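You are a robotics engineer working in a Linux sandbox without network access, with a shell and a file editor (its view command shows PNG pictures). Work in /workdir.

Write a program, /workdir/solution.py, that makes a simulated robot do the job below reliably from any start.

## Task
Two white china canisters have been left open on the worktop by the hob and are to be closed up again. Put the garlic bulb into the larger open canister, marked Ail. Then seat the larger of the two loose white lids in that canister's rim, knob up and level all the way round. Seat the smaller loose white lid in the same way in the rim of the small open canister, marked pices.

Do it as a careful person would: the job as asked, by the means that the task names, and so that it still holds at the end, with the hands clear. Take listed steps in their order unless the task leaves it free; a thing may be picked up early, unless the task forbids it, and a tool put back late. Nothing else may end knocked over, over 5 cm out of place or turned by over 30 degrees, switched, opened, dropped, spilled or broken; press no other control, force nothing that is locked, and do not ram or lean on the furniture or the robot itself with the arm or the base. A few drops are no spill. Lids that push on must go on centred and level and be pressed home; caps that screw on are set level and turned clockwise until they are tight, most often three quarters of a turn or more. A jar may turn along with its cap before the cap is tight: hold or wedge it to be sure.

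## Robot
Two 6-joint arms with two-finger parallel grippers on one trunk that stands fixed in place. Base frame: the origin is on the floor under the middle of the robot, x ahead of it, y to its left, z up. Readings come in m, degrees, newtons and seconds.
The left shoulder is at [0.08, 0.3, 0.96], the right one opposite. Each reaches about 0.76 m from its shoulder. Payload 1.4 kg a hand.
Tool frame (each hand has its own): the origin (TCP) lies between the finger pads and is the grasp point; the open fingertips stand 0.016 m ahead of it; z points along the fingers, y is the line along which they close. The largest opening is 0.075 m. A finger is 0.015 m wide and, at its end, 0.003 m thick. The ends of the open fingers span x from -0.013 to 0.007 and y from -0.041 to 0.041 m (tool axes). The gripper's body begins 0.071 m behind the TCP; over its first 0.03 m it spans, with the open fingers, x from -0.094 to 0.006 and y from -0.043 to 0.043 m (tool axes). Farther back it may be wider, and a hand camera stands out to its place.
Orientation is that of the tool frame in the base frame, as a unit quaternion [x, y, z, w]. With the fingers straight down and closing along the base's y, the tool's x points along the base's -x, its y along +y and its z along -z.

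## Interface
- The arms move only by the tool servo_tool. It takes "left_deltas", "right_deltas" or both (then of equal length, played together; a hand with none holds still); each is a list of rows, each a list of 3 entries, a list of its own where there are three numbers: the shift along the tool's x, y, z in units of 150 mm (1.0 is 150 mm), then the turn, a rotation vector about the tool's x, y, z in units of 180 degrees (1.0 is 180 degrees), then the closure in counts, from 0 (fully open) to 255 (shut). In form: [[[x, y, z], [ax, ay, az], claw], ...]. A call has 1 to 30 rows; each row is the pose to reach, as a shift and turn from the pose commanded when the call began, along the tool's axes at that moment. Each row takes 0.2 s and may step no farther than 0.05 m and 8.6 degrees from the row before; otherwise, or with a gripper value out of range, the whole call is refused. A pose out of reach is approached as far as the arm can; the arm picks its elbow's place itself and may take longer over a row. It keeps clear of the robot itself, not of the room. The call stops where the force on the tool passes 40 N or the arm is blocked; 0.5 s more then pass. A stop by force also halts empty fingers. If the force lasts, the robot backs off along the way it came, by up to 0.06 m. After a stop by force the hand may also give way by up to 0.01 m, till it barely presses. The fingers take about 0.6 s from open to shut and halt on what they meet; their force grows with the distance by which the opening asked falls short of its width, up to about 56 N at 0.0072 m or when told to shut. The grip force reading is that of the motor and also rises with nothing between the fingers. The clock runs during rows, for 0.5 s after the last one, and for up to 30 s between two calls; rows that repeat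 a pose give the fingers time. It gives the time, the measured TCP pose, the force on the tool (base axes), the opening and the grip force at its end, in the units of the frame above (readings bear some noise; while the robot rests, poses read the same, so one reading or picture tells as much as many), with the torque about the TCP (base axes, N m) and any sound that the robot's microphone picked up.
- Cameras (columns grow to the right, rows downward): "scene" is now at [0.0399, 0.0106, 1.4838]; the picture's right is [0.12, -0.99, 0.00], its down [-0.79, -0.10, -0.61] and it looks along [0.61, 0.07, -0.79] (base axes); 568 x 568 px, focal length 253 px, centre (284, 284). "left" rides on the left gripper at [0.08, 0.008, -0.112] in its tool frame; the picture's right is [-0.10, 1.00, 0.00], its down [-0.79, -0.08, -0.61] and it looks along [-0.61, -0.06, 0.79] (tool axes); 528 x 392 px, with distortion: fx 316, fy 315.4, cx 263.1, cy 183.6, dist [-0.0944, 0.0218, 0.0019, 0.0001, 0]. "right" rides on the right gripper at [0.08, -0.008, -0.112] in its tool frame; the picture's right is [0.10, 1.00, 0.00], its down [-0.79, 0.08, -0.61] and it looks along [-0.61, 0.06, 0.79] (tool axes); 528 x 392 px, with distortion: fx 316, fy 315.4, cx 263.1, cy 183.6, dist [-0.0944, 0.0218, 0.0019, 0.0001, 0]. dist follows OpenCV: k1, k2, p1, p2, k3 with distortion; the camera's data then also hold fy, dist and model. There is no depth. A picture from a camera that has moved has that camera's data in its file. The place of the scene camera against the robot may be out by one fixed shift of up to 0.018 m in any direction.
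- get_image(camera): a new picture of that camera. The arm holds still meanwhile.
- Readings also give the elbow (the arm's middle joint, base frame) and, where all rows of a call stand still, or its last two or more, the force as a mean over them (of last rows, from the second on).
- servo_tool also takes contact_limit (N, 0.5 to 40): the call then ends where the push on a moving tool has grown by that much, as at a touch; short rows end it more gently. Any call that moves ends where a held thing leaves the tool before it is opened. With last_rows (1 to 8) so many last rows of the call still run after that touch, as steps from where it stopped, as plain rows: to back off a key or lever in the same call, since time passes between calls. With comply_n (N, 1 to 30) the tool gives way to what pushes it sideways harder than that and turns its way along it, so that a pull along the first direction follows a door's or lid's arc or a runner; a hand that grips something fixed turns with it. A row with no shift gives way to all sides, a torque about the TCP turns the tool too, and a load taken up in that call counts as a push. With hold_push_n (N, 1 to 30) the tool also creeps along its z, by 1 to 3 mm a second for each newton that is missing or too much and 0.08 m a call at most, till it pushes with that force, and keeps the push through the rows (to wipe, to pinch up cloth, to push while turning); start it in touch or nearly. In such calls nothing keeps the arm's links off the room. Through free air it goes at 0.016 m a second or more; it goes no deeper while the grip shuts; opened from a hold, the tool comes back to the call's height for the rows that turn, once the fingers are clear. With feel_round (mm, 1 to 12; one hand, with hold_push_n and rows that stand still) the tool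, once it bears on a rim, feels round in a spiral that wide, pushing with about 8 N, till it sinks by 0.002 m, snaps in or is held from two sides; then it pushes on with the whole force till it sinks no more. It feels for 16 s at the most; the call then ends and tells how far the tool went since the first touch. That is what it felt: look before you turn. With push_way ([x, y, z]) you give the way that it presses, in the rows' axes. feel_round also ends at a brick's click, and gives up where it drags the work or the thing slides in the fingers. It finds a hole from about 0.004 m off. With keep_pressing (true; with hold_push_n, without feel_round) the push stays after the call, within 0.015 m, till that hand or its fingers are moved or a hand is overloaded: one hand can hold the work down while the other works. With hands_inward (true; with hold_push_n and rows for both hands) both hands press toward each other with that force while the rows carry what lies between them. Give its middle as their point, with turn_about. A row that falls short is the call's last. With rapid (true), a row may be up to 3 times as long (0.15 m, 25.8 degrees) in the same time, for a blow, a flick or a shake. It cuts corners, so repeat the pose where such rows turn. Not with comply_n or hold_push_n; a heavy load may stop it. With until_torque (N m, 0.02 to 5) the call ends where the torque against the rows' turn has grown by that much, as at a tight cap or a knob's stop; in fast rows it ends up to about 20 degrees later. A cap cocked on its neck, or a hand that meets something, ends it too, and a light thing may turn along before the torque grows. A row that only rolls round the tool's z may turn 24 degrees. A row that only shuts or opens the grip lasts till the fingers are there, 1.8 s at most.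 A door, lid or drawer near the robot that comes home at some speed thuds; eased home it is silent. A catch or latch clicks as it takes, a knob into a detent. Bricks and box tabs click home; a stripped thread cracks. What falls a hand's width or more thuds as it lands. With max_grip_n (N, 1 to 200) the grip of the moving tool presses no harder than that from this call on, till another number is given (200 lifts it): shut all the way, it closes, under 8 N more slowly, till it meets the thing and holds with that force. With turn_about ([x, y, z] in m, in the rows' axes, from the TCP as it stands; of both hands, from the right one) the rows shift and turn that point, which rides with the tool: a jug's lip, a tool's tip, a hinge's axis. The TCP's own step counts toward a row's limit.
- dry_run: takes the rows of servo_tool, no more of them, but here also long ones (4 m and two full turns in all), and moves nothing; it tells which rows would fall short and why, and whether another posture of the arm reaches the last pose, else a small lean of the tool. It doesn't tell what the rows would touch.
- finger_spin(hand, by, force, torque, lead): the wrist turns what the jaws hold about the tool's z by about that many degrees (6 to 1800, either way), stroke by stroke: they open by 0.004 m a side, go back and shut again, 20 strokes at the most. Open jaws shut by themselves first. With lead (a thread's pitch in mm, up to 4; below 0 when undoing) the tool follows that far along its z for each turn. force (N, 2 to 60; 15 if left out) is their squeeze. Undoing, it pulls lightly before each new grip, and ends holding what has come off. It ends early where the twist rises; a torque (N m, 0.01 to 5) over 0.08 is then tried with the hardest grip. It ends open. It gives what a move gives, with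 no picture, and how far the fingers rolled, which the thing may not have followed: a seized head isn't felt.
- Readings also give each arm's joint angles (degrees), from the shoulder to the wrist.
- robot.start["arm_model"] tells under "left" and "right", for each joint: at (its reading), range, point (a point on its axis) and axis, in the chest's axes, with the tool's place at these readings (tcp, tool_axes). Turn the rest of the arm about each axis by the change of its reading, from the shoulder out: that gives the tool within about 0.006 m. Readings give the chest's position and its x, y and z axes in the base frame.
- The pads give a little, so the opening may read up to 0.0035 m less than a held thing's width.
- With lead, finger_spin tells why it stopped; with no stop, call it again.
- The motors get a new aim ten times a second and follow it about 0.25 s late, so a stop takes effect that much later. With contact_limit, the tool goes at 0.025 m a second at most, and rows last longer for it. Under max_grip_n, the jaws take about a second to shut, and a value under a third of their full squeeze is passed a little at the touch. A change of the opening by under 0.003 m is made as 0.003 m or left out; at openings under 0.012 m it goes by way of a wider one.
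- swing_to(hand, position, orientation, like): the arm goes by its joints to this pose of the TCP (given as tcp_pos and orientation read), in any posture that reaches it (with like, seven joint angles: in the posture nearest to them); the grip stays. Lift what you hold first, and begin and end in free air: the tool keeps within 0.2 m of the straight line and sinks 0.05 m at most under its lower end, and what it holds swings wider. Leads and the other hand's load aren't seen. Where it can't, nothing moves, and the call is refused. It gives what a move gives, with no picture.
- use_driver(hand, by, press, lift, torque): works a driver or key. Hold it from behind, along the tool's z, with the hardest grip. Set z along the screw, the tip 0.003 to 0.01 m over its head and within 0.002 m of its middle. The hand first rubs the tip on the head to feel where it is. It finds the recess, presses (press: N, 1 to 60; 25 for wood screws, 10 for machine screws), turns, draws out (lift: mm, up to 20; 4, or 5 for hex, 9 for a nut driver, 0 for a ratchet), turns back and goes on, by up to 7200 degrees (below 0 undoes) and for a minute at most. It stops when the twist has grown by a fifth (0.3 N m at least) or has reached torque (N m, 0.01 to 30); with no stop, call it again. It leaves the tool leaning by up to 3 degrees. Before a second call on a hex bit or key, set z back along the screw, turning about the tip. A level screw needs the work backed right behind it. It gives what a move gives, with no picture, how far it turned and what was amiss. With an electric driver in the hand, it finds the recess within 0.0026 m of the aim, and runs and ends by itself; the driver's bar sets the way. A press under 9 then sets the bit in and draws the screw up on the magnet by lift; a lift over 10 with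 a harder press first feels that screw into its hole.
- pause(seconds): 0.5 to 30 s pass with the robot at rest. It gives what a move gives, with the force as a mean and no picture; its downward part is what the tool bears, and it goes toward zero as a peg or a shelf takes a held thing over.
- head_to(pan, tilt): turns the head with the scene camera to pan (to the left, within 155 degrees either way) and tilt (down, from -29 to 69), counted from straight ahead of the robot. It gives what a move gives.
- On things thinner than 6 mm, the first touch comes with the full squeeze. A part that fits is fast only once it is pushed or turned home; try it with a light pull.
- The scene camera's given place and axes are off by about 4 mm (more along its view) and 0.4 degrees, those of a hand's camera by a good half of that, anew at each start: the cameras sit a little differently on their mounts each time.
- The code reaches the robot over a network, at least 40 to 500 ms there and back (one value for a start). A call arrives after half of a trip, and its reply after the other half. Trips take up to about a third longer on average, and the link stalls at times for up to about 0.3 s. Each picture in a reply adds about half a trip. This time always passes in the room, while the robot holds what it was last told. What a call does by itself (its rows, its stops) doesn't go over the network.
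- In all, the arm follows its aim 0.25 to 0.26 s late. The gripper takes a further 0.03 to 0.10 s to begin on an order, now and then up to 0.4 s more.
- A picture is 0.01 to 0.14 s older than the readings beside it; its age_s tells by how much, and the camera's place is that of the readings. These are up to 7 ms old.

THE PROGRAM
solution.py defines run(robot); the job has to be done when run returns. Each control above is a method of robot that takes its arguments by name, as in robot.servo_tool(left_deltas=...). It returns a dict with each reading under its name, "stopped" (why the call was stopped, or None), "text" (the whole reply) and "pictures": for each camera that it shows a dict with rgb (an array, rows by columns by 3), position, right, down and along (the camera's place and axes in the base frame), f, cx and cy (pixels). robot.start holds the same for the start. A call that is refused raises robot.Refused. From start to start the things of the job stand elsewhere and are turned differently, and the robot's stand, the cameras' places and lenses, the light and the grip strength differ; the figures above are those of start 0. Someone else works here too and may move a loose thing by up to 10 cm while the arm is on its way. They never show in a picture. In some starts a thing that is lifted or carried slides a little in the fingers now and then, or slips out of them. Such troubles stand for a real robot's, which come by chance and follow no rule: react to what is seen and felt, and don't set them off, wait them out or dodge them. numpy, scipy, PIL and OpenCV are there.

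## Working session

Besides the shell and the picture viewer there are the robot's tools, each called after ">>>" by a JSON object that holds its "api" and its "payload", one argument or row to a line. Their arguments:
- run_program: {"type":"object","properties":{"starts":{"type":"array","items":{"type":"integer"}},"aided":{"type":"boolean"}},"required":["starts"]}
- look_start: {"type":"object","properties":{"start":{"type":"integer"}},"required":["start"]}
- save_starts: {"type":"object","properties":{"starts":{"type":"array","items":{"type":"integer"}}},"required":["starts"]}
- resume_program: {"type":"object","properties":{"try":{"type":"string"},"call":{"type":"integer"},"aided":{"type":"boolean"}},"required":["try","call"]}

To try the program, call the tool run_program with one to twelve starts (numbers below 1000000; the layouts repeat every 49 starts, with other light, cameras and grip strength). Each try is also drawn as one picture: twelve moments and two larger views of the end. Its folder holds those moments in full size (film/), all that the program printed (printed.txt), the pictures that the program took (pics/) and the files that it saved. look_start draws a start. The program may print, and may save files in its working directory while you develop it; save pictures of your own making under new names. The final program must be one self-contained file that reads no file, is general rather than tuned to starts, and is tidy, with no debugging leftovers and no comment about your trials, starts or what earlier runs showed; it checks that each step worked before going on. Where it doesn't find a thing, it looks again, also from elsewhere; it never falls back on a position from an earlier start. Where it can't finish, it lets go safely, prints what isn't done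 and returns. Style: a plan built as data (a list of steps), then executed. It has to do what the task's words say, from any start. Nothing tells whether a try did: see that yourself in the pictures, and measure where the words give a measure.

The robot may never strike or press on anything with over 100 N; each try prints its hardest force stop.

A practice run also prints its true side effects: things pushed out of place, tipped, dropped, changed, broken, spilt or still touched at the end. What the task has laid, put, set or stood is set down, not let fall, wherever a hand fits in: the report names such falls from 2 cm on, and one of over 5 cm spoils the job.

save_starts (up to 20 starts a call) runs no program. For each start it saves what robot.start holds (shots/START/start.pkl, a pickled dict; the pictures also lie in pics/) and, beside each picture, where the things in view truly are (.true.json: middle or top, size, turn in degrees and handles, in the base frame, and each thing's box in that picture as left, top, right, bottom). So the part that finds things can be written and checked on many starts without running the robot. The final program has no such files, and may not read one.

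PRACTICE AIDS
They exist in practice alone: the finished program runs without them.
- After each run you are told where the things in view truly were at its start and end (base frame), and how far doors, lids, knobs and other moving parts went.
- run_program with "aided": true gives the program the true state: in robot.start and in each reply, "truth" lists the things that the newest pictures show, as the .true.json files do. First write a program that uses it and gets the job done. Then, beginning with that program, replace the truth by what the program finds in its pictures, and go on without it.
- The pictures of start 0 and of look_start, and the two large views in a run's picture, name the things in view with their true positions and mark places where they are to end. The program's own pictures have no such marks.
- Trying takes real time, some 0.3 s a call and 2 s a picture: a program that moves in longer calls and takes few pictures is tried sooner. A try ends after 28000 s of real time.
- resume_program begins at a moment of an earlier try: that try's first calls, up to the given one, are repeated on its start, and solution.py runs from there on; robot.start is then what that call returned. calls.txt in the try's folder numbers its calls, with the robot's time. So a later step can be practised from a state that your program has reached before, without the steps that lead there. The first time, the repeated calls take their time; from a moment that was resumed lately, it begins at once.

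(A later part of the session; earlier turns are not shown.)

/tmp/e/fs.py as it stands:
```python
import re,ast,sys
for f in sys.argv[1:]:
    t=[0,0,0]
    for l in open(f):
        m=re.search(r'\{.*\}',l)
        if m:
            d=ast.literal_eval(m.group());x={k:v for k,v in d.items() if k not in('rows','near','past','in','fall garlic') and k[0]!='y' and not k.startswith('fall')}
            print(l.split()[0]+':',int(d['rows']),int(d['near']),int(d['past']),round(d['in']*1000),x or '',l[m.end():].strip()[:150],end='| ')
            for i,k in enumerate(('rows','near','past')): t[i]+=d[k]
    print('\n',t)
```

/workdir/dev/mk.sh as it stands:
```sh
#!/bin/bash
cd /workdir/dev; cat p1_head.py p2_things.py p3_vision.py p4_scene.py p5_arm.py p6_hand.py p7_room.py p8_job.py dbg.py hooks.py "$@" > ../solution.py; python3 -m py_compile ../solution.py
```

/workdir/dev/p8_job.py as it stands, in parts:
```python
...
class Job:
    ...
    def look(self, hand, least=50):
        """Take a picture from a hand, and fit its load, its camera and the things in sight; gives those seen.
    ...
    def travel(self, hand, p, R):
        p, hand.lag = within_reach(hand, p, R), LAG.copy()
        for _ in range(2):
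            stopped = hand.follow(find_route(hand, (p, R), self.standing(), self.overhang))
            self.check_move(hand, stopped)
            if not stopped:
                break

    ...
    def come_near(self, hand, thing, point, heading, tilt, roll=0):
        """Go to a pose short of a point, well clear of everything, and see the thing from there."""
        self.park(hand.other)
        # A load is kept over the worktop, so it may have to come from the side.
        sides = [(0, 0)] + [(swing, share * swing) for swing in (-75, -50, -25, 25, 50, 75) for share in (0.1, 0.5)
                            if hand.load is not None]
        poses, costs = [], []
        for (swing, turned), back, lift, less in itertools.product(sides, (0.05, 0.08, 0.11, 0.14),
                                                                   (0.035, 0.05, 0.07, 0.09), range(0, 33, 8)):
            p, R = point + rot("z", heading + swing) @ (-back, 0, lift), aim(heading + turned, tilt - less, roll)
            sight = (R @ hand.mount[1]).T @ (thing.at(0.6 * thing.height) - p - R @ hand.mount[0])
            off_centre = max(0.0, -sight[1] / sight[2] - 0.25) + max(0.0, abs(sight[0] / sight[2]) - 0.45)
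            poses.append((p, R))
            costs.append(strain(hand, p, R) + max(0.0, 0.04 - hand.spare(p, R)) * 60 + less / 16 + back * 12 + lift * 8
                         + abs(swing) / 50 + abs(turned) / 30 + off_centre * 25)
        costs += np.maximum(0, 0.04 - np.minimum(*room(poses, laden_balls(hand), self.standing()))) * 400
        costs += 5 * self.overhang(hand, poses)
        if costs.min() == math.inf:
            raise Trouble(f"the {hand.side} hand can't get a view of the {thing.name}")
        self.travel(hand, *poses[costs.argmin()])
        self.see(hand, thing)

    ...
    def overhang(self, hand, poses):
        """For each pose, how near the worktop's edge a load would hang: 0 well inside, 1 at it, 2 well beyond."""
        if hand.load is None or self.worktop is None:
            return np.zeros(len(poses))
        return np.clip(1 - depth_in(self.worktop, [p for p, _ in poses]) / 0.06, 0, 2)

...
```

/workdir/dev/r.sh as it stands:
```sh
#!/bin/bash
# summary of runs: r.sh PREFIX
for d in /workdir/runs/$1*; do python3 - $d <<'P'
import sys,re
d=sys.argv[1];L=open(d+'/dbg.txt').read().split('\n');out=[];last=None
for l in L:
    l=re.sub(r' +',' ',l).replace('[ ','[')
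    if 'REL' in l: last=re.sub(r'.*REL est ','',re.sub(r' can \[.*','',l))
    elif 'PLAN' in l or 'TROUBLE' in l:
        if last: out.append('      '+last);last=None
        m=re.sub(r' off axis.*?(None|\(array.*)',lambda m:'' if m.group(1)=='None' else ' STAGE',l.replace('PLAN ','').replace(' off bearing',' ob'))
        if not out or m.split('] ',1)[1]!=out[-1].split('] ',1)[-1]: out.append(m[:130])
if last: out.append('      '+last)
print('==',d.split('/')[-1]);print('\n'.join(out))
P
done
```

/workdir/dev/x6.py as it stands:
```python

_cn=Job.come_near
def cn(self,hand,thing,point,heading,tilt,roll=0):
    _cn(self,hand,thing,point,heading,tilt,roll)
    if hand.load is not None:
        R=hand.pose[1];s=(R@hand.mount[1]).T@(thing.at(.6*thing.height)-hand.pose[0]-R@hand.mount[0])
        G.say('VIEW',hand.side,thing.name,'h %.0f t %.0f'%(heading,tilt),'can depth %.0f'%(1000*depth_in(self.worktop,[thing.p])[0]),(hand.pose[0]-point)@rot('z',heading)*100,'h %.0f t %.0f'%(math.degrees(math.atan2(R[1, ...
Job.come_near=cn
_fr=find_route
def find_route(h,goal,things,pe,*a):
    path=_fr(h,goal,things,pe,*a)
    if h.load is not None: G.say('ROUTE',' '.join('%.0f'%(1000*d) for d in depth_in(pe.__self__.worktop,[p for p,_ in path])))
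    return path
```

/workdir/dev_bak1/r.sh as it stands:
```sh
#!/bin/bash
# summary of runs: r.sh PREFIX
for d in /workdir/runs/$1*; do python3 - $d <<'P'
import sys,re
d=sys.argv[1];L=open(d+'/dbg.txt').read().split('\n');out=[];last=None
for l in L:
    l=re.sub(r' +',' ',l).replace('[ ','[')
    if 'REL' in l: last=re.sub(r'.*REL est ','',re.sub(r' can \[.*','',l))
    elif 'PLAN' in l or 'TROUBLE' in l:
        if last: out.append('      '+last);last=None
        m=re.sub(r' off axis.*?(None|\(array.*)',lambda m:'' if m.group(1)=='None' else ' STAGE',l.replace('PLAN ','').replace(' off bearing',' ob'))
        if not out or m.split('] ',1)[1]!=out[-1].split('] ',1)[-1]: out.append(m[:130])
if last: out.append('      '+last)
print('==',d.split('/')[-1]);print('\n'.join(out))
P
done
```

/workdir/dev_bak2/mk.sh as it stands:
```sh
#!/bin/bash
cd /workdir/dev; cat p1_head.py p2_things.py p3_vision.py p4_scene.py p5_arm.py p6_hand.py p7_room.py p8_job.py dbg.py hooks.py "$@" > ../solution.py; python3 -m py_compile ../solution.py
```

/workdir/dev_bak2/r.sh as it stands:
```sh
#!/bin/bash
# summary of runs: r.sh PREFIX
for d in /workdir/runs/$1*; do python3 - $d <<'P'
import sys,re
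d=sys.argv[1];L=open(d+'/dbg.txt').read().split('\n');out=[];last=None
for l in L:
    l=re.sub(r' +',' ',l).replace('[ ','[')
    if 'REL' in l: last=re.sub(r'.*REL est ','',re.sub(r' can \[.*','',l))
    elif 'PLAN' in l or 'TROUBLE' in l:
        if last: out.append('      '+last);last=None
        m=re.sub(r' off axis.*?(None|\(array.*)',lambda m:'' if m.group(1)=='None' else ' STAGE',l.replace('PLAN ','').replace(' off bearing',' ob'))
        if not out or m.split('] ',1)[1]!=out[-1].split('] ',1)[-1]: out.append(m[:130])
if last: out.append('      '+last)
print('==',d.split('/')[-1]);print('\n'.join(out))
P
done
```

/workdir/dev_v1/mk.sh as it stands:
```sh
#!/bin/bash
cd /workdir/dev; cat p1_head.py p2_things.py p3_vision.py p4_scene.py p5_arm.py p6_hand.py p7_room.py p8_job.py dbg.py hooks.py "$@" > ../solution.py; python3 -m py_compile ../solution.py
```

>>> {"api": "run_program", "payload": {
  "starts": [986,2,14,9,0,22],
  "aided": true
}}

```text
start 986: the program ran to its end; ended at 263 s after 122 calls; force stops 0; side effects: none; picture: runs/042_start986/film.png
truly, at the start (base frame, m): garlic bulb middle [0.636, 0.27, 0.926], turned -131.0 degrees; garlic canister middle [0.663, -0.188, 0.955], turned 11.0 degrees; garlic canister lid middle [0.605, -0.022, 0.918], turned -57.0 degrees; spice canister lid middle [0.473, 0.009, 0.918], turned -96.0 degrees; spice canister middle [0.685, 0.067, 0.944], turned 50.0 degrees; dishwasher program dial middle [0.53, -0.102, 0.777], turned to 0.0 degrees (shut 0.0, open 240.0); dishwasher power button middle [0.494, -0.053, 0.771], slid to -0.0 (shut 0.0, open 0.002)
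truly, at the end (base frame, m): garlic canister middle [0.663, -0.188, 0.955], turned 11.0 degrees; garlic canister lid middle [0.663, -0.19, 1.022], turned -80.0 degrees; spice canister lid middle [0.686, 0.066, 1.0], turned -41.0 degrees; spice canister middle [0.685, 0.067, 0.944], turned 50.0 degrees
truly, parts that move: dishwasher program dial turns from 0 (shut) to 240 (open) degrees: 0 at the start, 0 to 0 on the way, 0 at the end; dishwasher power button slides from 0 (shut) to 2 (open) mm: -0 at the start, -0 to -0 on the way, -0 at the end
seat the small lid on the small canister: the left hand doesn't see the small lid where it was

start 2: the program ran to its end; ended at 179 s after 89 calls; force stops 0; side effects: none; picture: runs/042_start2/film.png
truly, at the start (base frame, m): garlic bulb middle [0.63, 0.288, 0.926], turned 53.0 degrees; garlic canister middle [0.523, -0.097, 0.955], turned 78.0 degrees; garlic canister lid middle [0.434, 0.024, 0.918], turned 56.0 degrees; spice canister lid middle [0.352, 0.124, 0.918], turned 113.0 degrees; spice canister middle [0.52, 0.136, 0.944], turned 179.0 degrees; dishwasher program dial middle [0.459, -0.102, 0.777], turned to 0.0 degrees (shut 0.0, open 240.0); dishwasher power button middle [0.423, -0.053, 0.771], slid to -0.0 (shut 0.0, open 0.002); salt canister middle [0.747, -0.069, 0.955], turned -135.0 degrees; salt canister lid middle [0.747, -0.069, 1.022], turned -135.0 degrees
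truly, at the end (base frame, m): garlic canister middle [0.523, -0.097, 0.955], turned 78.0 degrees; garlic canister lid middle [0.522, -0.099, 1.022], turned 78.0 degrees; spice canister lid middle [0.519, 0.137, 1.0], turned 88.0 degrees; spice canister middle [0.52, 0.136, 0.944], turned 179.0 degrees
truly, parts that move: dishwasher program dial turns from 0 (shut) to 240 (open) degrees: 0 at the start, 0 to 0 on the way, 0 at the end; dishwasher power button slides from 0 (shut) to 2 (open) mm: -0 at the start, -0 to -0 on the way, -0 at the end; dishwasher start button slides from 0 (shut) to 2 (open) mm: -0 at the start, -0 to -0 on the way, -0 at the end

start 14: the program ran to its end; ended at 216 s after 90 calls; force stops 0; side effects: none; picture: runs/042_start14/film.png
truly, at the start (base frame, m): garlic bulb middle [0.678, 0.231, 0.926], turned -165.0 degrees; garlic canister middle [0.58, -0.119, 0.955], turned 48.0 degrees; garlic canister lid middle [0.461, 0.027, 0.918], turned -2.0 degrees; spice canister lid middle [0.536, 0.146, 0.918], turned 143.0 degrees; spice canister middle [0.679, 0.068, 0.944], turned 29.0 degrees; dishwasher program dial middle [0.53, -0.102, 0.777], turned to 0.0 degrees (shut 0.0, open 240.0); dishwasher power button middle [0.494, -0.053, 0.771], slid to -0.0 (shut 0.0, open 0.002)
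truly, at the end (base frame, m): garlic canister middle [0.58, -0.119, 0.955], turned 48.0 degrees; garlic canister lid middle [0.58, -0.119, 1.022], turned -41.0 degrees; spice canister lid middle [0.679, 0.068, 1.0], turned 118.0 degrees; spice canister middle [0.679, 0.068, 0.944], turned 30.0 degrees
truly, parts that move: dishwasher program dial turns from 0 (shut) to 240 (open) degrees: 0 at the start, 0 to 0 on the way, 0 at the end; dishwasher power button slides from 0 (shut) to 2 (open) mm: -0 at the start, -0 to -0 on the way, -0 at the end; dishwasher start button slides from 0 (shut) to 2 (open) mm: -0 at the start, -0 to -0 on the way, -0 at the end

start 9: the program ran to its end; ended at 214 s after 96 calls; force stops 0; side effects: none; picture: runs/042_start9/film.png
truly, at the start (base frame, m): garlic bulb middle [0.501, 0.144, 0.926], turned -162.0 degrees; garlic canister middle [0.632, -0.209, 0.955], turned 140.0 degrees; garlic canister lid middle [0.571, -0.049, 0.918], turned -148.0 degrees; spice canister lid middle [0.368, 0.124, 0.918], turned 116.0 degrees; spice canister middle [0.636, 0.057, 0.944], turned -147.0 degrees; dishwasher program dial middle [0.459, -0.102, 0.777], turned to 0.0 degrees (shut 0.0, open 240.0); dishwasher start button middle [0.664, -0.294, 0.771], slid to -0.0 (shut 0.0, open 0.002); salt canister middle [0.759, -0.161, 0.955], turned -135.0 degrees; salt canister lid middle [0.759, -0.161, 1.022], turned -135.0 degrees
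truly, at the end (base frame, m): garlic canister middle [0.632, -0.209, 0.955], turned 140.0 degrees; garlic canister lid middle [0.63, -0.21, 1.022], turned -131.0 degrees; spice canister lid middle [0.634, 0.059, 1.0], turned 123.0 degrees; spice canister middle [0.636, 0.057, 0.944], turned -147.0 degrees
truly, parts that move: dishwasher program dial turns from 0 (shut) to 240 (open) degrees: 0 at the start, 0 to 0 on the way, 0 at the end; dishwasher start button slides from 0 (shut) to 2 (open) mm: -0 at the start, -0 to -0 on the way, -0 at the end; dishwasher power button slides from 0 (shut) to 2 (open) mm: -0 at the start, -0 to -0 on the way, -0 at the end
seat the small lid on the small canister: the left hand doesn't see the small lid where it was

start 0: the program ran to its end; ended at 199 s after 92 calls; force stops 0; side effects: none; picture: runs/042_start0/film.png
truly, at the start (base frame, m): garlic bulb middle [0.583, 0.235, 0.926], turned -77.0 degrees; garlic canister middle [0.579, -0.145, 0.955], turned -61.0 degrees; garlic canister lid middle [0.442, 0.001, 0.918], turned -134.0 degrees; spice canister lid middle [0.338, 0.148, 0.918], turned 153.0 degrees; spice canister middle [0.648, 0.124, 0.944], turned 166.0 degrees; dishwasher program dial middle [0.459, -0.102, 0.777], turned to 0.0 degrees (shut 0.0, open 240.0); dishwasher power button middle [0.423, -0.053, 0.771], slid to -0.0 (shut 0.0, open 0.002); salt canister middle [0.778, -0.141, 0.955], turned -135.0 degrees; salt canister lid middle [0.778, -0.141, 1.022], turned -135.0 degrees
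truly, at the end (base frame, m): garlic canister middle [0.579, -0.145, 0.955], turned -61.0 degrees; garlic canister lid middle [0.578, -0.145, 1.022], turned -151.0 degrees; spice canister lid middle [0.649, 0.124, 1.0], turned 166.0 degrees; spice canister middle [0.648, 0.124, 0.944], turned 166.0 degrees
truly, parts that move: dishwasher program dial turns from 0 (shut) to 240 (open) degrees: 0 at the start, 0 to 0 on the way, 0 at the end; dishwasher power button slides from 0 (shut) to 2 (open) mm: -0 at the start, -0 to -0 on the way, -0 at the end; dishwasher start button slides from 0 (shut) to 2 (open) mm: -0 at the start, -0 to -0 on the way, -0 at the end

start 22: the program ran to its end; ended at 207 s after 95 calls; force stops 0; side effects: none; picture: runs/042_start22/film.png
truly, at the start (base frame, m): garlic bulb middle [0.658, 0.402, 0.926], turned -120.0 degrees; garlic canister middle [0.588, -0.172, 0.955], turned 8.0 degrees; garlic canister lid middle [0.461, -0.013, 0.918], turned 167.0 degrees; spice canister lid middle [0.364, 0.11, 0.918], turned 66.0 degrees; spice canister middle [0.595, 0.146, 0.944], turned 95.0 degrees; dishwasher program dial middle [0.459, -0.102, 0.777], turned to 0.0 degrees (shut 0.0, open 240.0); dishwasher power button middle [0.423, -0.053, 0.771], slid to -0.0 (shut 0.0, open 0.002)
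truly, at the end (base frame, m): garlic canister middle [0.588, -0.172, 0.955], turned 8.0 degrees; garlic canister lid middle [0.588, -0.172, 1.022], turned -172.0 degrees; spice canister lid middle [0.596, 0.147, 1.0], turned 95.0 degrees; spice canister middle [0.595, 0.146, 0.944], turned 95.0 degrees
truly, parts that move: dishwasher program dial turns from 0 (shut) to 240 (open) degrees: 0 at the start, 0 to 0 on the way, 0 at the end; dishwasher power button slides from 0 (shut) to 2 (open) mm: -0 at the start, -0 to -0 on the way, -0 at the end; oven temperature dial turns from 0 (shut) to 260 (open) degrees: 0 at the start, 0 to 0 on the way, 0 at the end; dishwasher start button slides from 0 (shut) to 2 (open) mm: -0 at the start, -0 to -0 on the way, -0 at the end
seat the small lid on the small canister: the left hand doesn't see the small lid where it was
```

```bash
cd /workdir; dev/r.sh 042; for n in 986 2 14 9 0 22; do grep "VIEW\|ROUTE" runs/042_start$n/dbg.txt | cut -d' ' -f3- | awk -v n=$n '/ROUTE/{m=999;for(i=2;i<=NF;i++) if($i<m)m=$i; if(m<0)print n,$0;next}/VIEW/{print n,$0}' | cut -c1-170; done; python3 /tmp/e/fs.py /tmp/fake_new2.txt
```

```text
== 042_start0
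[9 30s] garlic cost 2.4 left grip 2/0 way [-2.1 53. ] ob 6
[33 86s] large lid cost 0.4 right grip 2/0 way [41.8 41. ] ob 6
      [-0.4 -0.4 -0.5] lean 0.6 dyaw -1 TRUE [-1. 0. -0.5] lean 0 dyaw 0
[65 148s] small lid cost 0.9 left grip 2/0 way [-23.6 53. ] ob 6
      [3.3 0. -1. ] lean 0.1 dyaw 1 TRUE [1. 0. -0.5] lean 0 dyaw 0
== 042_start14
[9 31s] garlic cost 1.7 left grip 2/0 way [-6.5 53. ] ob 0
[35 96s] large lid cost 0.4 right grip 2/0 way [44.6 46. ] ob 6
      [-1.3 -0.7 -0.7] lean 0.3 dyaw 0 TRUE [0. 0. -0.5] lean 0 dyaw 1
[63 153s] small lid cost 3.1 left grip 2/0 way [-0.3 56. ] ob 18
      [-1. 0.8 -1.4] lean 1.9 dyaw 3 TRUE [0. 0. -0.5] lean 0 dyaw -2
== 042_start2
[9 30s] garlic cost 1.4 left grip 2/0 way [0.5 53. ] ob -0
[36 86s] large lid cost 0.5 right grip 2/0 way [23.6 41. ] ob -18
      [-0.5 -1.8 -0.7] lean 0.2 dyaw 0 TRUE [-1. -2. -0.5] lean 0 dyaw 0
[63 137s] small lid cost 0.4 left grip 2/0 way [-9.9 41. ] ob 18
      [0.5 -0.1 -1.1] lean 0.3 dyaw -0 TRUE [-1. 1. -0.5] lean 0 dyaw -1
== 042_start22
[9 28s] garlic cost 5.6 left grip 2/0 way [9.6 53. ] ob -0
[33 88s] large lid cost 0.7 right grip 2/0 way [5.2 41. ] ob -30
      [0.2 -0.2 -0.2] lean 0.3 dyaw -0 TRUE [0. 0. -0.5] lean 0 dyaw 0
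[60 140s] small lid cost 0.2 left grip 2/0 way [-39. 41.] ob -6
[62 144s] TROUBLE the left hand doesn't see the small lid where it was
[66 152s] small lid cost 0.6 left grip 2/0 way [-43.6 41. ] ob -18
      [1.8 0.7 -0.9] lean 0.4 dyaw -1 TRUE [1. 1. -0.5] lean 0 dyaw 0
== 042_start9
[9 28s] garlic cost 1.1 right grip 2/0 way [44.6 53. ] ob 0
[36 94s] large lid cost 1.0 right grip 2/0 way [-4. 46.] ob -30
      [-2.5 -1. 0. ] lean 0.8 dyaw 1 TRUE [-2. -1. -0.5] lean 0 dyaw -1
[64 147s] small lid cost 1.2 left grip 2/0 way [-28.3 56. ] ob 0
[66 151s] TROUBLE the left hand doesn't see the small lid where it was
[70 159s] small lid cost 1.2 left grip 2/0 way [-38.1 56. ] ob 0
      [-2.3 1.9 -1.5] lean 0.8 dyaw 1 TRUE [-2. 2. -0.5] lean 0 dyaw 0
== 042_start986
[9 29s] garlic cost 8.0 left grip 2/0 way [-2.5 53. ] ob 0 STAGE
[32 77s] garlic cost 1.4 right grip 2/0 way [48.7 53. ] ob 0
[60 136s] large lid cost 1.1 right grip 2/0 way [33.8 56. ] ob 6
      [-0.8 -1.2 1. ] lean 0.5 dyaw 1 TRUE [0. -2. -0.5] lean 0 dyaw -1
[88 192s] small lid cost 5.1 left grip 2/0 way [-71.1 56. ] ob -36
[90 196s] TROUBLE the left hand doesn't see the small lid where it was
[94 206s] small lid cost 5.0 left grip 2/0 way [-69.8 56. ] ob -36
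      [1.1 -0.7 -0.9] lean 0.9 dyaw 1 TRUE [1. -1. -0.5] lean 0 dyaw -1
986 VIEW right large canister h 11 t 56 can depth 51 [-9.6 11.5  3.2] h 7 t 45 depth 35 match 0.83 shown 0.65 sight 0.43 -0.43
986 ROUTE 124 125 124 122 119 118 115 107 94 76 56 35 15 -1 -12 -15
986 VIEW right large canister h 12 t 56 can depth 51 [-12.8   6.8   3.8] h 2 t 47 depth -19 match 0.93 shown 0.33 sight 0.42 -0.16
986 ROUTE -12 1 18 34 45 51 53
986 VIEW left small canister h -16 t 65 can depth 218 [-13.7  -0.8   3.8] h -18 t 51 depth 138 match 0.84 shown 0.78 sight 0.44 0.05
2 VIEW left large canister h -39 t 53 can depth 70 [-14.7  -0.7   3. ] h -40 t 36 depth 46 match 0.82 shown 0.42 sight 0.21 0.05
2 VIEW right large canister h 45 t 42 can depth 69 [-3.8 13.9  3.5] h 7 t 33 depth 29 match 0.91 shown 0.55 sight 0.33 -0.32
2 VIEW left small canister h -37 t 42 can depth 178 [-11.5   0.7   2.9] h -33 t 32 depth 63 match 0.93 shown 0.25 sight 0.23 -0.02
14 VIEW left large canister h -39 t 65 can depth 46 [-12.7   6.3   3.1] h -41 t 47 depth 93 match 0.78 shown 0.62 sight 0.34 -0.21
14 ROUTE 53 52 48 43 35 25 14 2 -7 -14 -16
14 VIEW right large canister h 6 t 47 can depth 46 [-12.9   5.6   3.8] h 2 t 40 depth -19 match 0.96 shown 0.19 sight 0.37 -0.18
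14 ROUTE -16 -5 10 25 36 42 44
14 VIEW left small canister h -26 t 62 can depth 209 [-14.4  -0.4   3. ] h -26 t 45 depth 151 match 0.88 shown 0.46 sight 0.33 0.02
9 VIEW right large canister h 9 t 50 can depth 64 [-8.3 11.4  4.3] h 4 t 42 depth 64 match 0.78 shown 0.59 sight 0.47 -0.42
9 VIEW right large canister h 14 t 50 can depth 65 [-9.3 11.1  3.7] h 10 t 40 depth 42 match 0.81 shown 0.50 sight 0.43 -0.40
9 VIEW left small canister h -28 t 56 can depth 205 [-14.6  -0.2   3.1] h -29 t 39 depth 160 match 0.88 shown 0.38 sight 0.26 0.02
0 VIEW left large canister h -41 t 68 can depth 77 [-14.8   0.1   3. ] h -39 t 43 depth 65 match 0.85 shown 0.64 sight 0.28 0.01
0 VIEW right large canister h 25 t 41 can depth 78 [-9.  10.5  3.2] h -4 t 33 depth 29 match 0.80 shown 0.55 sight 0.28 -0.18
0 VIEW left small canister h -12 t 53 can depth 221 [-14.4  -0.2   3.2] h -12 t 37 depth 159 match 0.88 shown 0.36 sight 0.25 0.03
22 VIEW left large canister h -42 t 76 can depth 66 [-13.7   0.2   2.8] h -43 t 51 depth 60 match 0.83 shown 0.48 sight 0.38 0.00
22 VIEW right large canister h 28 t 41 can depth 65 [-9.3 11.   3.9] h 3 t 33 depth 8 match 0.84 shown 0.62 sight 0.29 -0.22
22 VIEW left small canister h -9 t 46 can depth 227 [-14.5  -0.5   3.1] h -10 t 29 depth 111 match 0.85 shown 0.23 sight 0.16 0.04
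24: 291 0 0 40  | 25: 249 0 0 36  | 26: 203 11 6 -14  | 27: 378 2 0 25 {'top': -0.017, 'topcall': 32.0, 'topx': 0.63} | 28: 290 0 0 35  | 29: 248 5 0 17  | 30: 245 0 0 38  | 31: 240 0 0 33  | 32: 322 31 10 -26  | 33: 226 0 0 36  | 34: 318 0 0 45 {'top': -0.008, 'topcall': 32.0, 'topx': 0.5} | 35: 241 7 0 6  | 36: 308 7 0 11  | 37: 195 6 0 6  | 38: 222 30 18 -85  | 39: 279 0 0 39  | 40: 308 0 0 47  | 41: 288 7 0 8  | 42: 275 0 0 34  | 43: 236 8 2 -1  | 44: 268 8 0 14  | 45: 197 10 6 -12  | 
 [5827.0, 132.0, 42.0]
```

```bash
cd /workdir/dev; sleep 45; python3 /tmp/e/fs.py /tmp/fake_new2.txt | tail -c 300; for n in 38 32 26 45 46 47 48; do grep "VIEW\|ROUTE" /tmp/fake/$n/dbg.txt | cut -d' ' -f3- | awk -v n=$n '/ROUTE/{m=999;for(i=2;i<=NF;i++) if($i<m)m=$i; if(m<0)print n,$0;next}/VIEW.*large/{print n,$0}' | cut -c1-170; done
```

```text
 0 6  | 38: 222 30 18 -85  | 39: 279 0 0 39  | 40: 308 0 0 47  | 41: 288 7 0 8  | 42: 275 0 0 34  | 43: 236 8 2 -1  | 44: 268 8 0 14  | 45: 197 10 6 -12  | 46: 328 8 0 5 {'top': -0.014, 'topcall': 33.0, 'topx': 0.57, 'small lid': -0.005} | 47: 285 0 0 50  | 48: 249 0 0 29  | 
 [6689.0, 140.0, 42.0]
38 VIEW left large canister h -37 t 56 can depth 48 [-12.6   5.9   3.5] h -40 t 40 depth 92 match 0.97 shown 0.64 sight 0.27 -0.18
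38 ROUTE 36 37 38 37 36 35 31 21 5 -17 -40 -61 -76 -81
38 VIEW right large canister h 25 t 41 can depth 49 [-13.8  -0.1   3.6] h 25 t 33 depth -80 match 0.98 shown 0.22 sight 0.24 -0.01
38 ROUTE -74 -54 -27 2 26 42 47
32 VIEW right large canister h 12 t 50 can depth 43 [-8.9 10.6  3.5] h 7 t 42 depth 23 match 0.96 shown 0.65 sight 0.42 -0.40
32 ROUTE 42 44 45 44 42 42 40 34 24 12 -1 -13 -22 -25
32 VIEW right large canister h 6 t 50 can depth 43 [-12.6   5.9   3.5] h 3 t 42 depth -20 match 1.00 shown 0.21 sight 0.38 -0.19
32 ROUTE -20 -9 6 20 30 36 37
26 VIEW left large canister h -43 t 56 can depth 48 [-14.    0.2   3.5] h -43 t 40 depth 46 match 0.99 shown 0.48 sight 0.27 0.01
26 ROUTE 75 74 70 64 59 56 55 50 43 34 23 13 4 -1 -3
26 VIEW right large canister h 32 t 41 can depth 49 [-8.9 10.7  3.5] h 6 t 33 depth -12 match 0.97 shown 0.50 sight 0.29 -0.21
26 ROUTE -1 7 18 30 41 49 54 55
45 VIEW left large canister h -43 t 62 can depth 46 [-12.6   5.9   3.6] h -45 t 46 depth 97 match 0.98 shown 0.62 sight 0.34 -0.18
45 ROUTE 66 68 69 68 66 66 64 59 51 41 28 15 3 -7 -14 -16
45 VIEW right large canister h 27 t 41 can depth 46 [-9.  10.7  3.5] h 2 t 33 depth -8 match 0.96 shown 0.47 sight 0.29 -0.21
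45 ROUTE -13 -6 4 14 24 30 34 35
46 VIEW right large canister h 13 t 41 can depth 88 [-7.2 -3.4  3.5] h 16 t 33 depth 25 match 0.97 shown 0.47 sight 0.33 0.12
46 ROUTE 35 36 37 36 35 34 35 38 41 43 42 39 32 24 15 6 1 -1
46 VIEW right large canister h 16 t 41 can depth 89 [-9.9 -4.6  3.5] h 19 t 33 depth 7 match 0.99 shown 0.19 sight 0.31 0.14
47 VIEW left large canister h -38 t 65 can depth 102 [-13.9   0.    3.5] h -38 t 49 depth 85 match 0.98 shown 0.45 sight 0.38 -0.00
47 VIEW right large canister h 27 t 46 can depth 102 [-8.9 10.8  3.5] h 22 t 38 depth 50 match 0.95 shown 0.40 sight 0.42 -0.38
48 VIEW left large canister h -32 t 80 can depth 132 [-14.1  -0.    3.4] h -32 t 56 depth 102 match 0.99 shown 0.44 sight 0.45 -0.00
48 VIEW right large canister h 14 t 62 can depth 133 [-12.5   5.9   3.6] h 12 t 54 depth 57 match 0.95 shown 0.30 sight 0.53 -0.19
```

```bash
cd /workdir/dev; sed -i 's/costs += 5 \* self.overhang/costs += 8 * self.overhang/' p8_job.py; ./mk.sh x6.py; cp ../solution.py /tmp/new.py; SRC=/tmp/old.py OMP_NUM_THREADS=1 python3 fake.py 46 27 | cut -c1-300;  L="38 32 6 14 5 8 19 24 39 42 48 46 23 26"; SRC=/tmp/new.py OMP_NUM_THREADS=1 timeout 450 python3 fake.py $L > /tmp/fake_new.txt 2>&1; python3 /tmp/e/fs.py /tmp/fake_new.txt; for n in $L; do grep "VIEW\|ROUTE" /tmp/fake/$n/dbg.txt | cut -d' ' -f3- | awk -v n=$n '/VIEW/{if($(NF-1)>0.44||$(NF-3)<0.2||$(NF-7)<0)print n,$0}' | cut -c1-170; done
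```

```text
46 cpu 89 t 213 calls 130 g 4 L 0/-0 l 2/1 {'top': -0.014, 'topcall': 33.0, 'topx': 0.57, 'small lid': -0.005, 'rows': 333.0, 'near': 33.0, 'past': 27.0, 'in': -0.046, 'fall garlic': 0.099} 
27 cpu 62 t 236 calls 135 g 3 L 0/-0 l 2/0 {'top': -0.017, 'topcall': 32.0, 'topx': 0.63, 'rows': 396.0, 'near': 29.0, 'past': 15.0, 'in': -0.02, 'fall garlic': 0.098, 'fall small lid': 0.01} 
38: 215 10 0 9  | 32: 316 5 0 18  | 6: 253 0 0 35  | 14: 221 11 0 9  | 5: 282 0 0 28  | 8: 279 0 0 37 {'top': -0.01, 'topcall': 32.0, 'topx': 0.54} | 19: 326 0 0 32  | 24: 281 0 0 50  | 39: 279 0 0 39  | 42: 275 0 0 34  | 48: 249 0 0 29  | 46: 326 0 0 41 {'top': -0.014, 'topcall': 33.0, 'topx': 0.57, 'small lid': -0.005} | 23: 230 0 0 39  | 26: 201 0 0 45  | 
 [3733.0, 26.0, 0.0]
38 VIEW right large canister h 25 t 41 can depth 49 [-7.   8.4  3.5] h 20 t 41 depth 13 match 0.97 shown 0.35 sight 0.50 -0.32
32 VIEW right large canister h 6 t 50 can depth 43 [-8.9 10.6  3.6] h 1 t 50 depth 39 match 0.96 shown 0.45 sight 0.57 -0.41
6 VIEW right large canister h 10 t 53 can depth 49 [-8.8 10.7  3.6] h 5 t 52 depth 37 match 0.96 shown 0.51 sight 0.60 -0.41
14 VIEW right large canister h 16 t 41 can depth 45 [-8.9 10.6  3.6] h 11 t 41 depth 14 match 0.96 shown 0.46 sight 0.45 -0.38
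5 VIEW right large canister h 3 t 80 can depth 85 [-10.    4.6   3.6] h 0 t 64 depth 41 match 0.98 shown 0.36 sight 0.64 -0.17
5 VIEW right large canister h 4 t 80 can depth 84 [-12.7   5.9   3.5] h 1 t 64 depth 27 match 0.98 shown 0.34 sight 0.66 -0.20
8 VIEW right large canister h -1 t 56 can depth 94 [-12.5   5.8   3.5] h -3 t 48 depth 48 match 0.99 shown 0.31 sight 0.46 -0.19
8 VIEW left small canister h -26 t 84 can depth 166 [-13.9  -0.    3.6] h -26 t 59 depth 95 match 0.93 shown 0.65 sight 0.53 -0.01
19 VIEW right large canister h 6 t 76 can depth 146 [-13.9   0.    3.6] h 5 t 60 depth 94 match 0.94 shown 0.61 sight 0.56 0.02
24 VIEW right large canister h 19 t 70 can depth 166 [-10.9  -0.    3.8] h 19 t 54 depth 67 match 0.94 shown 0.66 sight 0.49 0.01
24 VIEW right large canister h 12 t 72 can depth 167 [-13.7  -0.    3.6] h 12 t 56 depth 52 match 0.99 shown 0.42 sight 0.52 0.01
24 VIEW left small canister h -13 t 72 can depth 162 [-14.    0.1   3.6] h -13 t 56 depth 202 match 0.92 shown 0.72 sight 0.48 -0.01
39 VIEW right large canister h 21 t 84 can depth 141 [-13.8  -0.1   3.7] h 21 t 59 depth 84 match 0.99 shown 0.50 sight 0.51 0.01
39 VIEW right large canister h 21 t 80 can depth 141 [-13.9   0.1   3.7] h 20 t 55 depth 84 match 0.95 shown 0.65 sight 0.51 0.01
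42 VIEW right large canister h 24 t 76 can depth 165 [-14.    0.2   3.6] h 23 t 52 depth 57 match 0.98 shown 0.41 sight 0.46 0.00
48 VIEW left large canister h -32 t 80 can depth 132 [-14.1  -0.    3.4] h -32 t 56 depth 102 match 0.99 shown 0.44 sight 0.45 -0.00
48 VIEW right large canister h 14 t 62 can depth 133 [-12.5   5.9   3.6] h 12 t 54 depth 57 match 0.95 shown 0.30 sight 0.53 -0.19
46 VIEW right large canister h 13 t 41 can depth 89 [-5.1 -6.   3.5] h 18 t 41 depth 52 match 0.94 shown 0.57 sight 0.45 0.27
46 VIEW right large canister h 16 t 41 can depth 89 [-5.  -6.1  3.5] h 21 t 41 depth 58 match 0.96 shown 0.33 sight 0.51 0.27
46 VIEW right small canister h 18 t 74 can depth 178 [-10.9  -0.    3.6] h 18 t 57 depth 119 match 0.94 shown 0.62 sight 0.56 0.01
23 VIEW left large canister h -34 t 80 can depth 64 [-12.6   5.9   3.5] h -36 t 64 depth 98 match 0.99 shown 0.45 sight 0.55 -0.24
23 VIEW right large canister h 11 t 59 can depth 64 [-8.7 10.7  3.6] h 6 t 58 depth 52 match 0.95 shown 0.53 sight 0.69 -0.43
```

```bash
cd /workdir/dev; python3 - <<'E'
s=open('p8_job.py').read()
def rep(a,b):
    global s
    assert s.count(a)==1,(s.count(a),a);s=s.replace(a,b)
rep("        costs += 8 * self.overhang(hand, poses)\n","")
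rep("""        self.travel(hand, *poses[costs.argmin()])
""","""        safest = (costs + 8 * self.overhang(hand, poses)).argmin()
        if safest != costs.argmin():
            self.travel(hand, *poses[safest])
            if thing in self.look(hand, least=0):
                return
        self.travel(hand, *poses[costs.argmin()])
""")
open('p8_job.py','w').write(s)
E
./mk.sh x6.py; sed -n '/def come_near/,/# -- planning/p' p8_job.py
```

```text
    def come_near(self, hand, thing, point, heading, tilt, roll=0):
        """Go to a pose short of a point, well clear of everything, and see the thing from there."""
        self.park(hand.other)
        # A load is kept over the worktop, so it may have to come from the side.
        sides = [(0, 0)] + [(swing, share * swing) for swing in (-75, -50, -25, 25, 50, 75) for share in (0.1, 0.5)
                            if hand.load is not None]
        poses, costs = [], []
        for (swing, turned), back, lift, less in itertools.product(sides, (0.05, 0.08, 0.11, 0.14),
                                                                   (0.035, 0.05, 0.07, 0.09), range(0, 33, 8)):
            p, R = point + rot("z", heading + swing) @ (-back, 0, lift), aim(heading + turned, tilt - less, roll)
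            sight = (R @ hand.mount[1]).T @ (thing.at(0.6 * thing.height) - p - R @ hand.mount[0])
            off_centre = max(0.0, -sight[1] / sight[2] - 0.25) + max(0.0, abs(sight[0] / sight[2]) - 0.45)
            poses.append((p, R))
            costs.append(strain(hand, p, R) + max(0.0, 0.04 - hand.spare(p, R)) * 60 + less / 16 + back * 12 + lift * 8
                         + abs(swing) / 50 + abs(turned) / 30 + off_centre * 25)
        costs += np.maximum(0, 0.04 - np.minimum(*room(poses, laden_balls(hand), self.standing()))) * 400
        if costs.min() == math.inf:
            raise Trouble(f"the {hand.side} hand can't get a view of the {thing.name}")
        safest = (costs + 8 * self.overhang(hand, poses)).argmin()
        if safest != costs.argmin():
            self.travel(hand, *poses[safest])
            if thing in self.look(hand, least=0):
                return
        self.travel(hand, *poses[costs.argmin()])
        self.see(hand, thing)

    # -- planning
```

>>> {"api": "run_program", "payload": {
  "starts": [6,23,32,38,5,27,26,48],
  "aided": true
}}

```text
start 6: the program ran to its end; ended at 271 s after 118 calls; force stops 0; side effects: none; picture: runs/043_start6/film.png
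truly, at the start (base frame, m): garlic bulb middle [0.636, 0.27, 0.926], turned -131.0 degrees; garlic canister middle [0.663, -0.188, 0.955], turned 11.0 degrees; garlic canister lid middle [0.605, -0.022, 0.918], turned -57.0 degrees; spice canister lid middle [0.473, 0.009, 0.918], turned -96.0 degrees; spice canister middle [0.685, 0.067, 0.944], turned 50.0 degrees; dishwasher program dial middle [0.53, -0.102, 0.777], turned to 0.0 degrees (shut 0.0, open 240.0); dishwasher power button middle [0.494, -0.053, 0.771], slid to -0.0 (shut 0.0, open 0.002)
truly, at the end (base frame, m): garlic canister middle [0.663, -0.188, 0.955], turned 11.0 degrees; garlic canister lid middle [0.662, -0.189, 1.022], turned -80.0 degrees; spice canister lid middle [0.685, 0.068, 1.0], turned -40.0 degrees; spice canister middle [0.685, 0.067, 0.944], turned 50.0 degrees
truly, parts that move: dishwasher program dial turns from 0 (shut) to 240 (open) degrees: 0 at the start, 0 to 0 on the way, 0 at the end; dishwasher power button slides from 0 (shut) to 2 (open) mm: -0 at the start, -0 to -0 on the way, -0 at the end
seat the small lid on the small canister: the left hand doesn't see the small lid where it was

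start 23: the program ran to its end; ended at 222 s after 102 calls; force stops 0; side effects: none; picture: runs/043_start23/film.png
truly, at the start (base frame, m): garlic bulb middle [0.646, 0.33, 0.926], turned -165.0 degrees; garlic canister middle [0.67, -0.101, 0.955], turned 116.0 degrees; garlic canister lid middle [0.588, 0.033, 0.918], turned 58.0 degrees; spice canister lid middle [0.435, 0.101, 0.918], turned -128.0 degrees; spice canister middle [0.662, 0.16, 0.944], turned -17.0 degrees; dishwasher program dial middle [0.53, -0.031, 0.777], turned to 0.0 degrees (shut 0.0, open 240.0); dishwasher power button middle [0.494, 0.017, 0.771], slid to -0.0 (shut 0.0, open 0.002)
truly, at the end (base frame, m): garlic canister middle [0.67, -0.101, 0.955], turned 116.0 degrees; garlic canister lid middle [0.67, -0.101, 1.022], turned 27.0 degrees; spice canister lid middle [0.662, 0.16, 1.0], turned -107.0 degrees; spice canister middle [0.662, 0.16, 0.944], turned -17.0 degrees
truly, parts that move: dishwasher program dial turns from 0 (shut) to 240 (open) degrees: 0 at the start, 0 to 0 on the way, 0 at the end; dishwasher power button slides from 0 (shut) to 2 (open) mm: -0 at the start, -0 to -0 on the way, -0 at the end; dishwasher start button slides from 0 (shut) to 2 (open) mm: -0 at the start, -0 to -0 on the way, -0 at the end

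start 32: the program ran to its end; ended at 329 s after 135 calls; force stops 0; side effects: none; picture: runs/043_start32/film.png
truly, at the start (base frame, m): garlic bulb middle [0.733, 0.178, 0.926], turned -121.0 degrees; garlic canister middle [0.634, -0.177, 0.955], turned 133.0 degrees; garlic canister lid middle [0.536, -0.064, 0.918], turned 160.0 degrees; spice canister lid middle [0.377, 0.11, 0.918], turned 51.0 degrees; spice canister middle [0.682, -0.005, 0.944], turned -113.0 degrees; dishwasher program dial middle [0.53, -0.102, 0.777], turned to 0.0 degrees (shut 0.0, open 240.0); dishwasher power button middle [0.494, -0.053, 0.771], slid to -0.0 (shut 0.0, open 0.002); salt canister middle [0.819, -0.171, 0.955], turned -135.0 degrees
truly, at the end (base frame, m): garlic bulb middle [0.632, -0.18, 0.93], turned -133.0 degrees; garlic canister middle [0.634, -0.177, 0.955], turned 133.0 degrees; garlic canister lid middle [0.634, -0.177, 1.022], turned 134.0 degrees; spice canister lid middle [0.685, -0.005, 1.0], turned 68.0 degrees; spice canister middle [0.682, -0.005, 0.944], turned -113.0 degrees
truly, parts that move: dishwasher program dial turns from 0 (shut) to 240 (open) degrees: 0 at the start, 0 to 0 on the way, 0 at the end; dishwasher power button slides from 0 (shut) to 2 (open) mm: -0 at the start, -0 to -0 on the way, -0 at the end; dishwasher start button slides from 0 (shut) to 2 (open) mm: -0 at the start, -0 to -0 on the way, -0 at the end
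put the garlic into the large canister: the left hand doesn't get into place at the garlic

start 38: the program ran to its end; ended at 209 s after 91 calls; force stops 0; side effects: none; picture: runs/043_start38/film.png
truly, at the start (base frame, m): garlic bulb middle [0.486, 0.289, 0.926], turned 36.0 degrees; garlic canister middle [0.556, -0.083, 0.955], turned 120.0 degrees; garlic canister lid middle [0.443, 0.018, 0.918], turned -45.0 degrees; spice canister lid middle [0.372, 0.089, 0.918], turned -135.0 degrees; spice canister middle [0.586, 0.163, 0.944], turned -131.0 degrees; dishwasher program dial middle [0.459, -0.031, 0.777], turned to 0.0 degrees (shut 0.0, open 240.0); dishwasher start button middle [0.664, -0.223, 0.771], slid to -0.0 (shut 0.0, open 0.002); salt canister middle [0.747, -0.102, 0.955], turned -135.0 degrees; salt canister lid middle [0.747, -0.102, 1.022], turned -135.0 degrees
truly, at the end (base frame, m): garlic canister middle [0.556, -0.083, 0.955], turned 120.0 degrees; garlic canister lid middle [0.556, -0.083, 1.022], turned -60.0 degrees; spice canister lid middle [0.587, 0.165, 1.0], turned -130.0 degrees; spice canister middle [0.586, 0.163, 0.944], turned -131.0 degrees
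truly, parts that move: dishwasher program dial turns from 0 (shut) to 240 (open) degrees: 0 at the start, 0 to 0 on the way, 0 at the end; dishwasher start button slides from 0 (shut) to 2 (open) mm: -0 at the start, -0 to -0 on the way, -0 at the end; dishwasher power button slides from 0 (shut) to 2 (open) mm: -0 at the start, -0 to -0 on the way, -0 at the end

start 5: the program ran to its end; ended at 334 s after 126 calls; force stops 0; side effects: none; picture: runs/043_start5/film.png
truly, at the start (base frame, m): garlic bulb middle [0.675, 0.147, 0.926], turned -4.0 degrees; garlic canister middle [0.78, -0.252, 0.955], turned 12.0 degrees; garlic canister lid middle [0.573, -0.053, 0.918], turned -140.0 degrees; spice canister lid middle [0.51, 0.128, 0.918], turned 40.0 degrees; spice canister middle [0.679, 0.004, 0.944], turned 108.0 degrees; dishwasher program dial middle [0.53, -0.102, 0.777], turned to 0.0 degrees (shut 0.0, open 240.0); dishwasher power button middle [0.494, -0.053, 0.771], slid to -0.0 (shut 0.0, open 0.002); dishwasher start button middle [0.734, -0.294, 0.771], slid to -0.0 (shut 0.0, open 0.002)
truly, at the end (base frame, m): garlic bulb middle [0.788, -0.253, 0.93], turned -44.0 degrees; garlic canister middle [0.78, -0.252, 0.955], turned 12.0 degrees; garlic canister lid middle [0.782, -0.253, 1.022], turned -168.0 degrees; spice canister lid middle [0.678, 0.003, 1.0], turned 18.0 degrees; spice canister middle [0.679, 0.004, 0.944], turned 108.0 degrees
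truly, parts that move: dishwasher program dial turns from 0 (shut) to 240 (open) degrees: 0 at the start, 0 to 0 on the way, 0 at the end; dishwasher power button slides from 0 (shut) to 2 (open) mm: -0 at the start, -0 to -0 on the way, -0 at the end; dishwasher start button slides from 0 (shut) to 2 (open) mm: -0 at the start, -0 to -0 on the way, -0 at the end
seat the large lid on the large canister: the right hand doesn't see the large canister where it was

start 27: the program ran to its end; ended at 322 s after 143 calls; force stops 0; side effects: none; picture: runs/043_start27/film.png
truly, at the start (base frame, m): garlic bulb middle [0.758, 0.106, 0.926], turned 149.0 degrees; garlic canister middle [0.605, -0.164, 0.955], turned -170.0 degrees; garlic canister lid middle [0.524, 0.105, 0.918], turned 174.0 degrees; spice canister lid middle [0.538, 0.209, 0.918], turned 170.0 degrees; spice canister middle [0.734, -0.027, 0.944], turned -163.0 degrees; dishwasher start button middle [0.512, -0.327, 0.771], slid to -0.0 (shut 0.0, open 0.002); salt canister middle [0.673, -0.3, 0.955], turned -180.0 degrees; dishwasher program dial middle [0.503, -0.047, 0.777], turned to 0.0 degrees (shut 0.0, open 240.0); salt canister lid middle [0.673, -0.3, 1.022], turned -180.0 degrees; dishwasher power button middle [0.512, 0.013, 0.771], slid to -0.0 (shut 0.0, open 0.002); bottle of white wine middle [0.807, -0.34, 1.035], turned 161.0 degrees; bottle of apple juice middle [0.808, -0.162, 1.0], turned 151.0 degrees
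truly, at the end (base frame, m): garlic canister middle [0.605, -0.164, 0.955], turned -170.0 degrees; garlic canister lid middle [0.604, -0.164, 1.022], turned -170.0 degrees; spice canister lid middle [0.73, -0.028, 1.0], turned 109.0 degrees; spice canister middle [0.734, -0.027, 0.944], turned -163.0 degrees
truly, parts that move: dishwasher start button slides from 0 (shut) to 2 (open) mm: -0 at the start, -0 to -0 on the way, -0 at the end; dishwasher program dial turns from 0 (shut) to 240 (open) degrees: 0 at the start, 0 to 0 on the way, 0 at the end; dishwasher power button slides from 0 (shut) to 2 (open) mm: -0 at the start, -0 to -0 on the way, -0 at the end

start 26: the program ran to its end; ended at 208 s after 95 calls; force stops 0; side effects: none; picture: runs/043_start26/film.png
truly, at the start (base frame, m): garlic bulb middle [0.542, 0.315, 0.926], turned -122.0 degrees; garlic canister middle [0.528, -0.122, 0.955], turned 144.0 degrees; garlic canister lid middle [0.448, -0.009, 0.918], turned 48.0 degrees; spice canister lid middle [0.391, 0.186, 0.918], turned 175.0 degrees; spice canister middle [0.619, 0.046, 0.944], turned 158.0 degrees; dishwasher program dial middle [0.459, -0.102, 0.777], turned to 0.0 degrees (shut 0.0, open 240.0); dishwasher power button middle [0.423, -0.053, 0.771], slid to -0.0 (shut 0.0, open 0.002); dishwasher start button middle [0.664, -0.294, 0.771], slid to -0.0 (shut 0.0, open 0.002); salt canister middle [0.77, -0.091, 0.955], turned -135.0 degrees; salt canister lid middle [0.77, -0.091, 1.022], turned -135.0 degrees
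truly, at the end (base frame, m): garlic canister middle [0.528, -0.122, 0.955], turned 144.0 degrees; garlic canister lid middle [0.525, -0.122, 1.022], turned 54.0 degrees; spice canister lid middle [0.618, 0.046, 1.0], turned 158.0 degrees; spice canister middle [0.619, 0.046, 0.944], turned 158.0 degrees
truly, parts that move: dishwasher program dial turns from 0 (shut) to 240 (open) degrees: 0 at the start, 0 to 0 on the way, 0 at the end; dishwasher power button slides from 0 (shut) to 2 (open) mm: -0 at the start, -0 to -0 on the way, -0 at the end; dishwasher start button slides from 0 (shut) to 2 (open) mm: -0 at the start, -0 to -0 on the way, -0 at the end

start 48: the program ran to its end; ended at 262 s after 109 calls; force stops 0; side effects: none; picture: runs/043_start48/film.png
truly, at the start (base frame, m): garlic bulb middle [0.566, 0.25, 0.926], turned -84.0 degrees; garlic canister middle [0.672, -0.083, 0.955], turned -72.0 degrees; garlic canister lid middle [0.487, -0.029, 0.918], turned 138.0 degrees; spice canister lid middle [0.443, 0.095, 0.918], turned 91.0 degrees; spice canister middle [0.628, 0.088, 0.944], turned -32.0 degrees; dishwasher program dial middle [0.53, -0.102, 0.777], turned to 0.0 degrees (shut 0.0, open 240.0); dishwasher power button middle [0.494, -0.053, 0.771], slid to -0.0 (shut 0.0, open 0.002); salt canister middle [0.819, -0.171, 0.955], turned -135.0 degrees
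truly, at the end (base frame, m): garlic canister middle [0.672, -0.083, 0.955], turned -71.0 degrees; garlic canister lid middle [0.671, -0.083, 1.022], turned 115.0 degrees; spice canister lid middle [0.629, 0.089, 1.0], turned 65.0 degrees; spice canister middle [0.628, 0.088, 0.944], turned -32.0 degrees
truly, parts that move: dishwasher program dial turns from 0 (shut) to 240 (open) degrees: 0 at the start, 0 to 0 on the way, 0 at the end; dishwasher power button slides from 0 (shut) to 2 (open) mm: -0 at the start, -0 to -0 on the way, -0 at the end; dishwasher start button slides from 0 (shut) to 2 (open) mm: -0 at the start, -0 to -0 on the way, -0 at the end
seat the small lid on the small canister: the left hand doesn't see the small canister where it was
```

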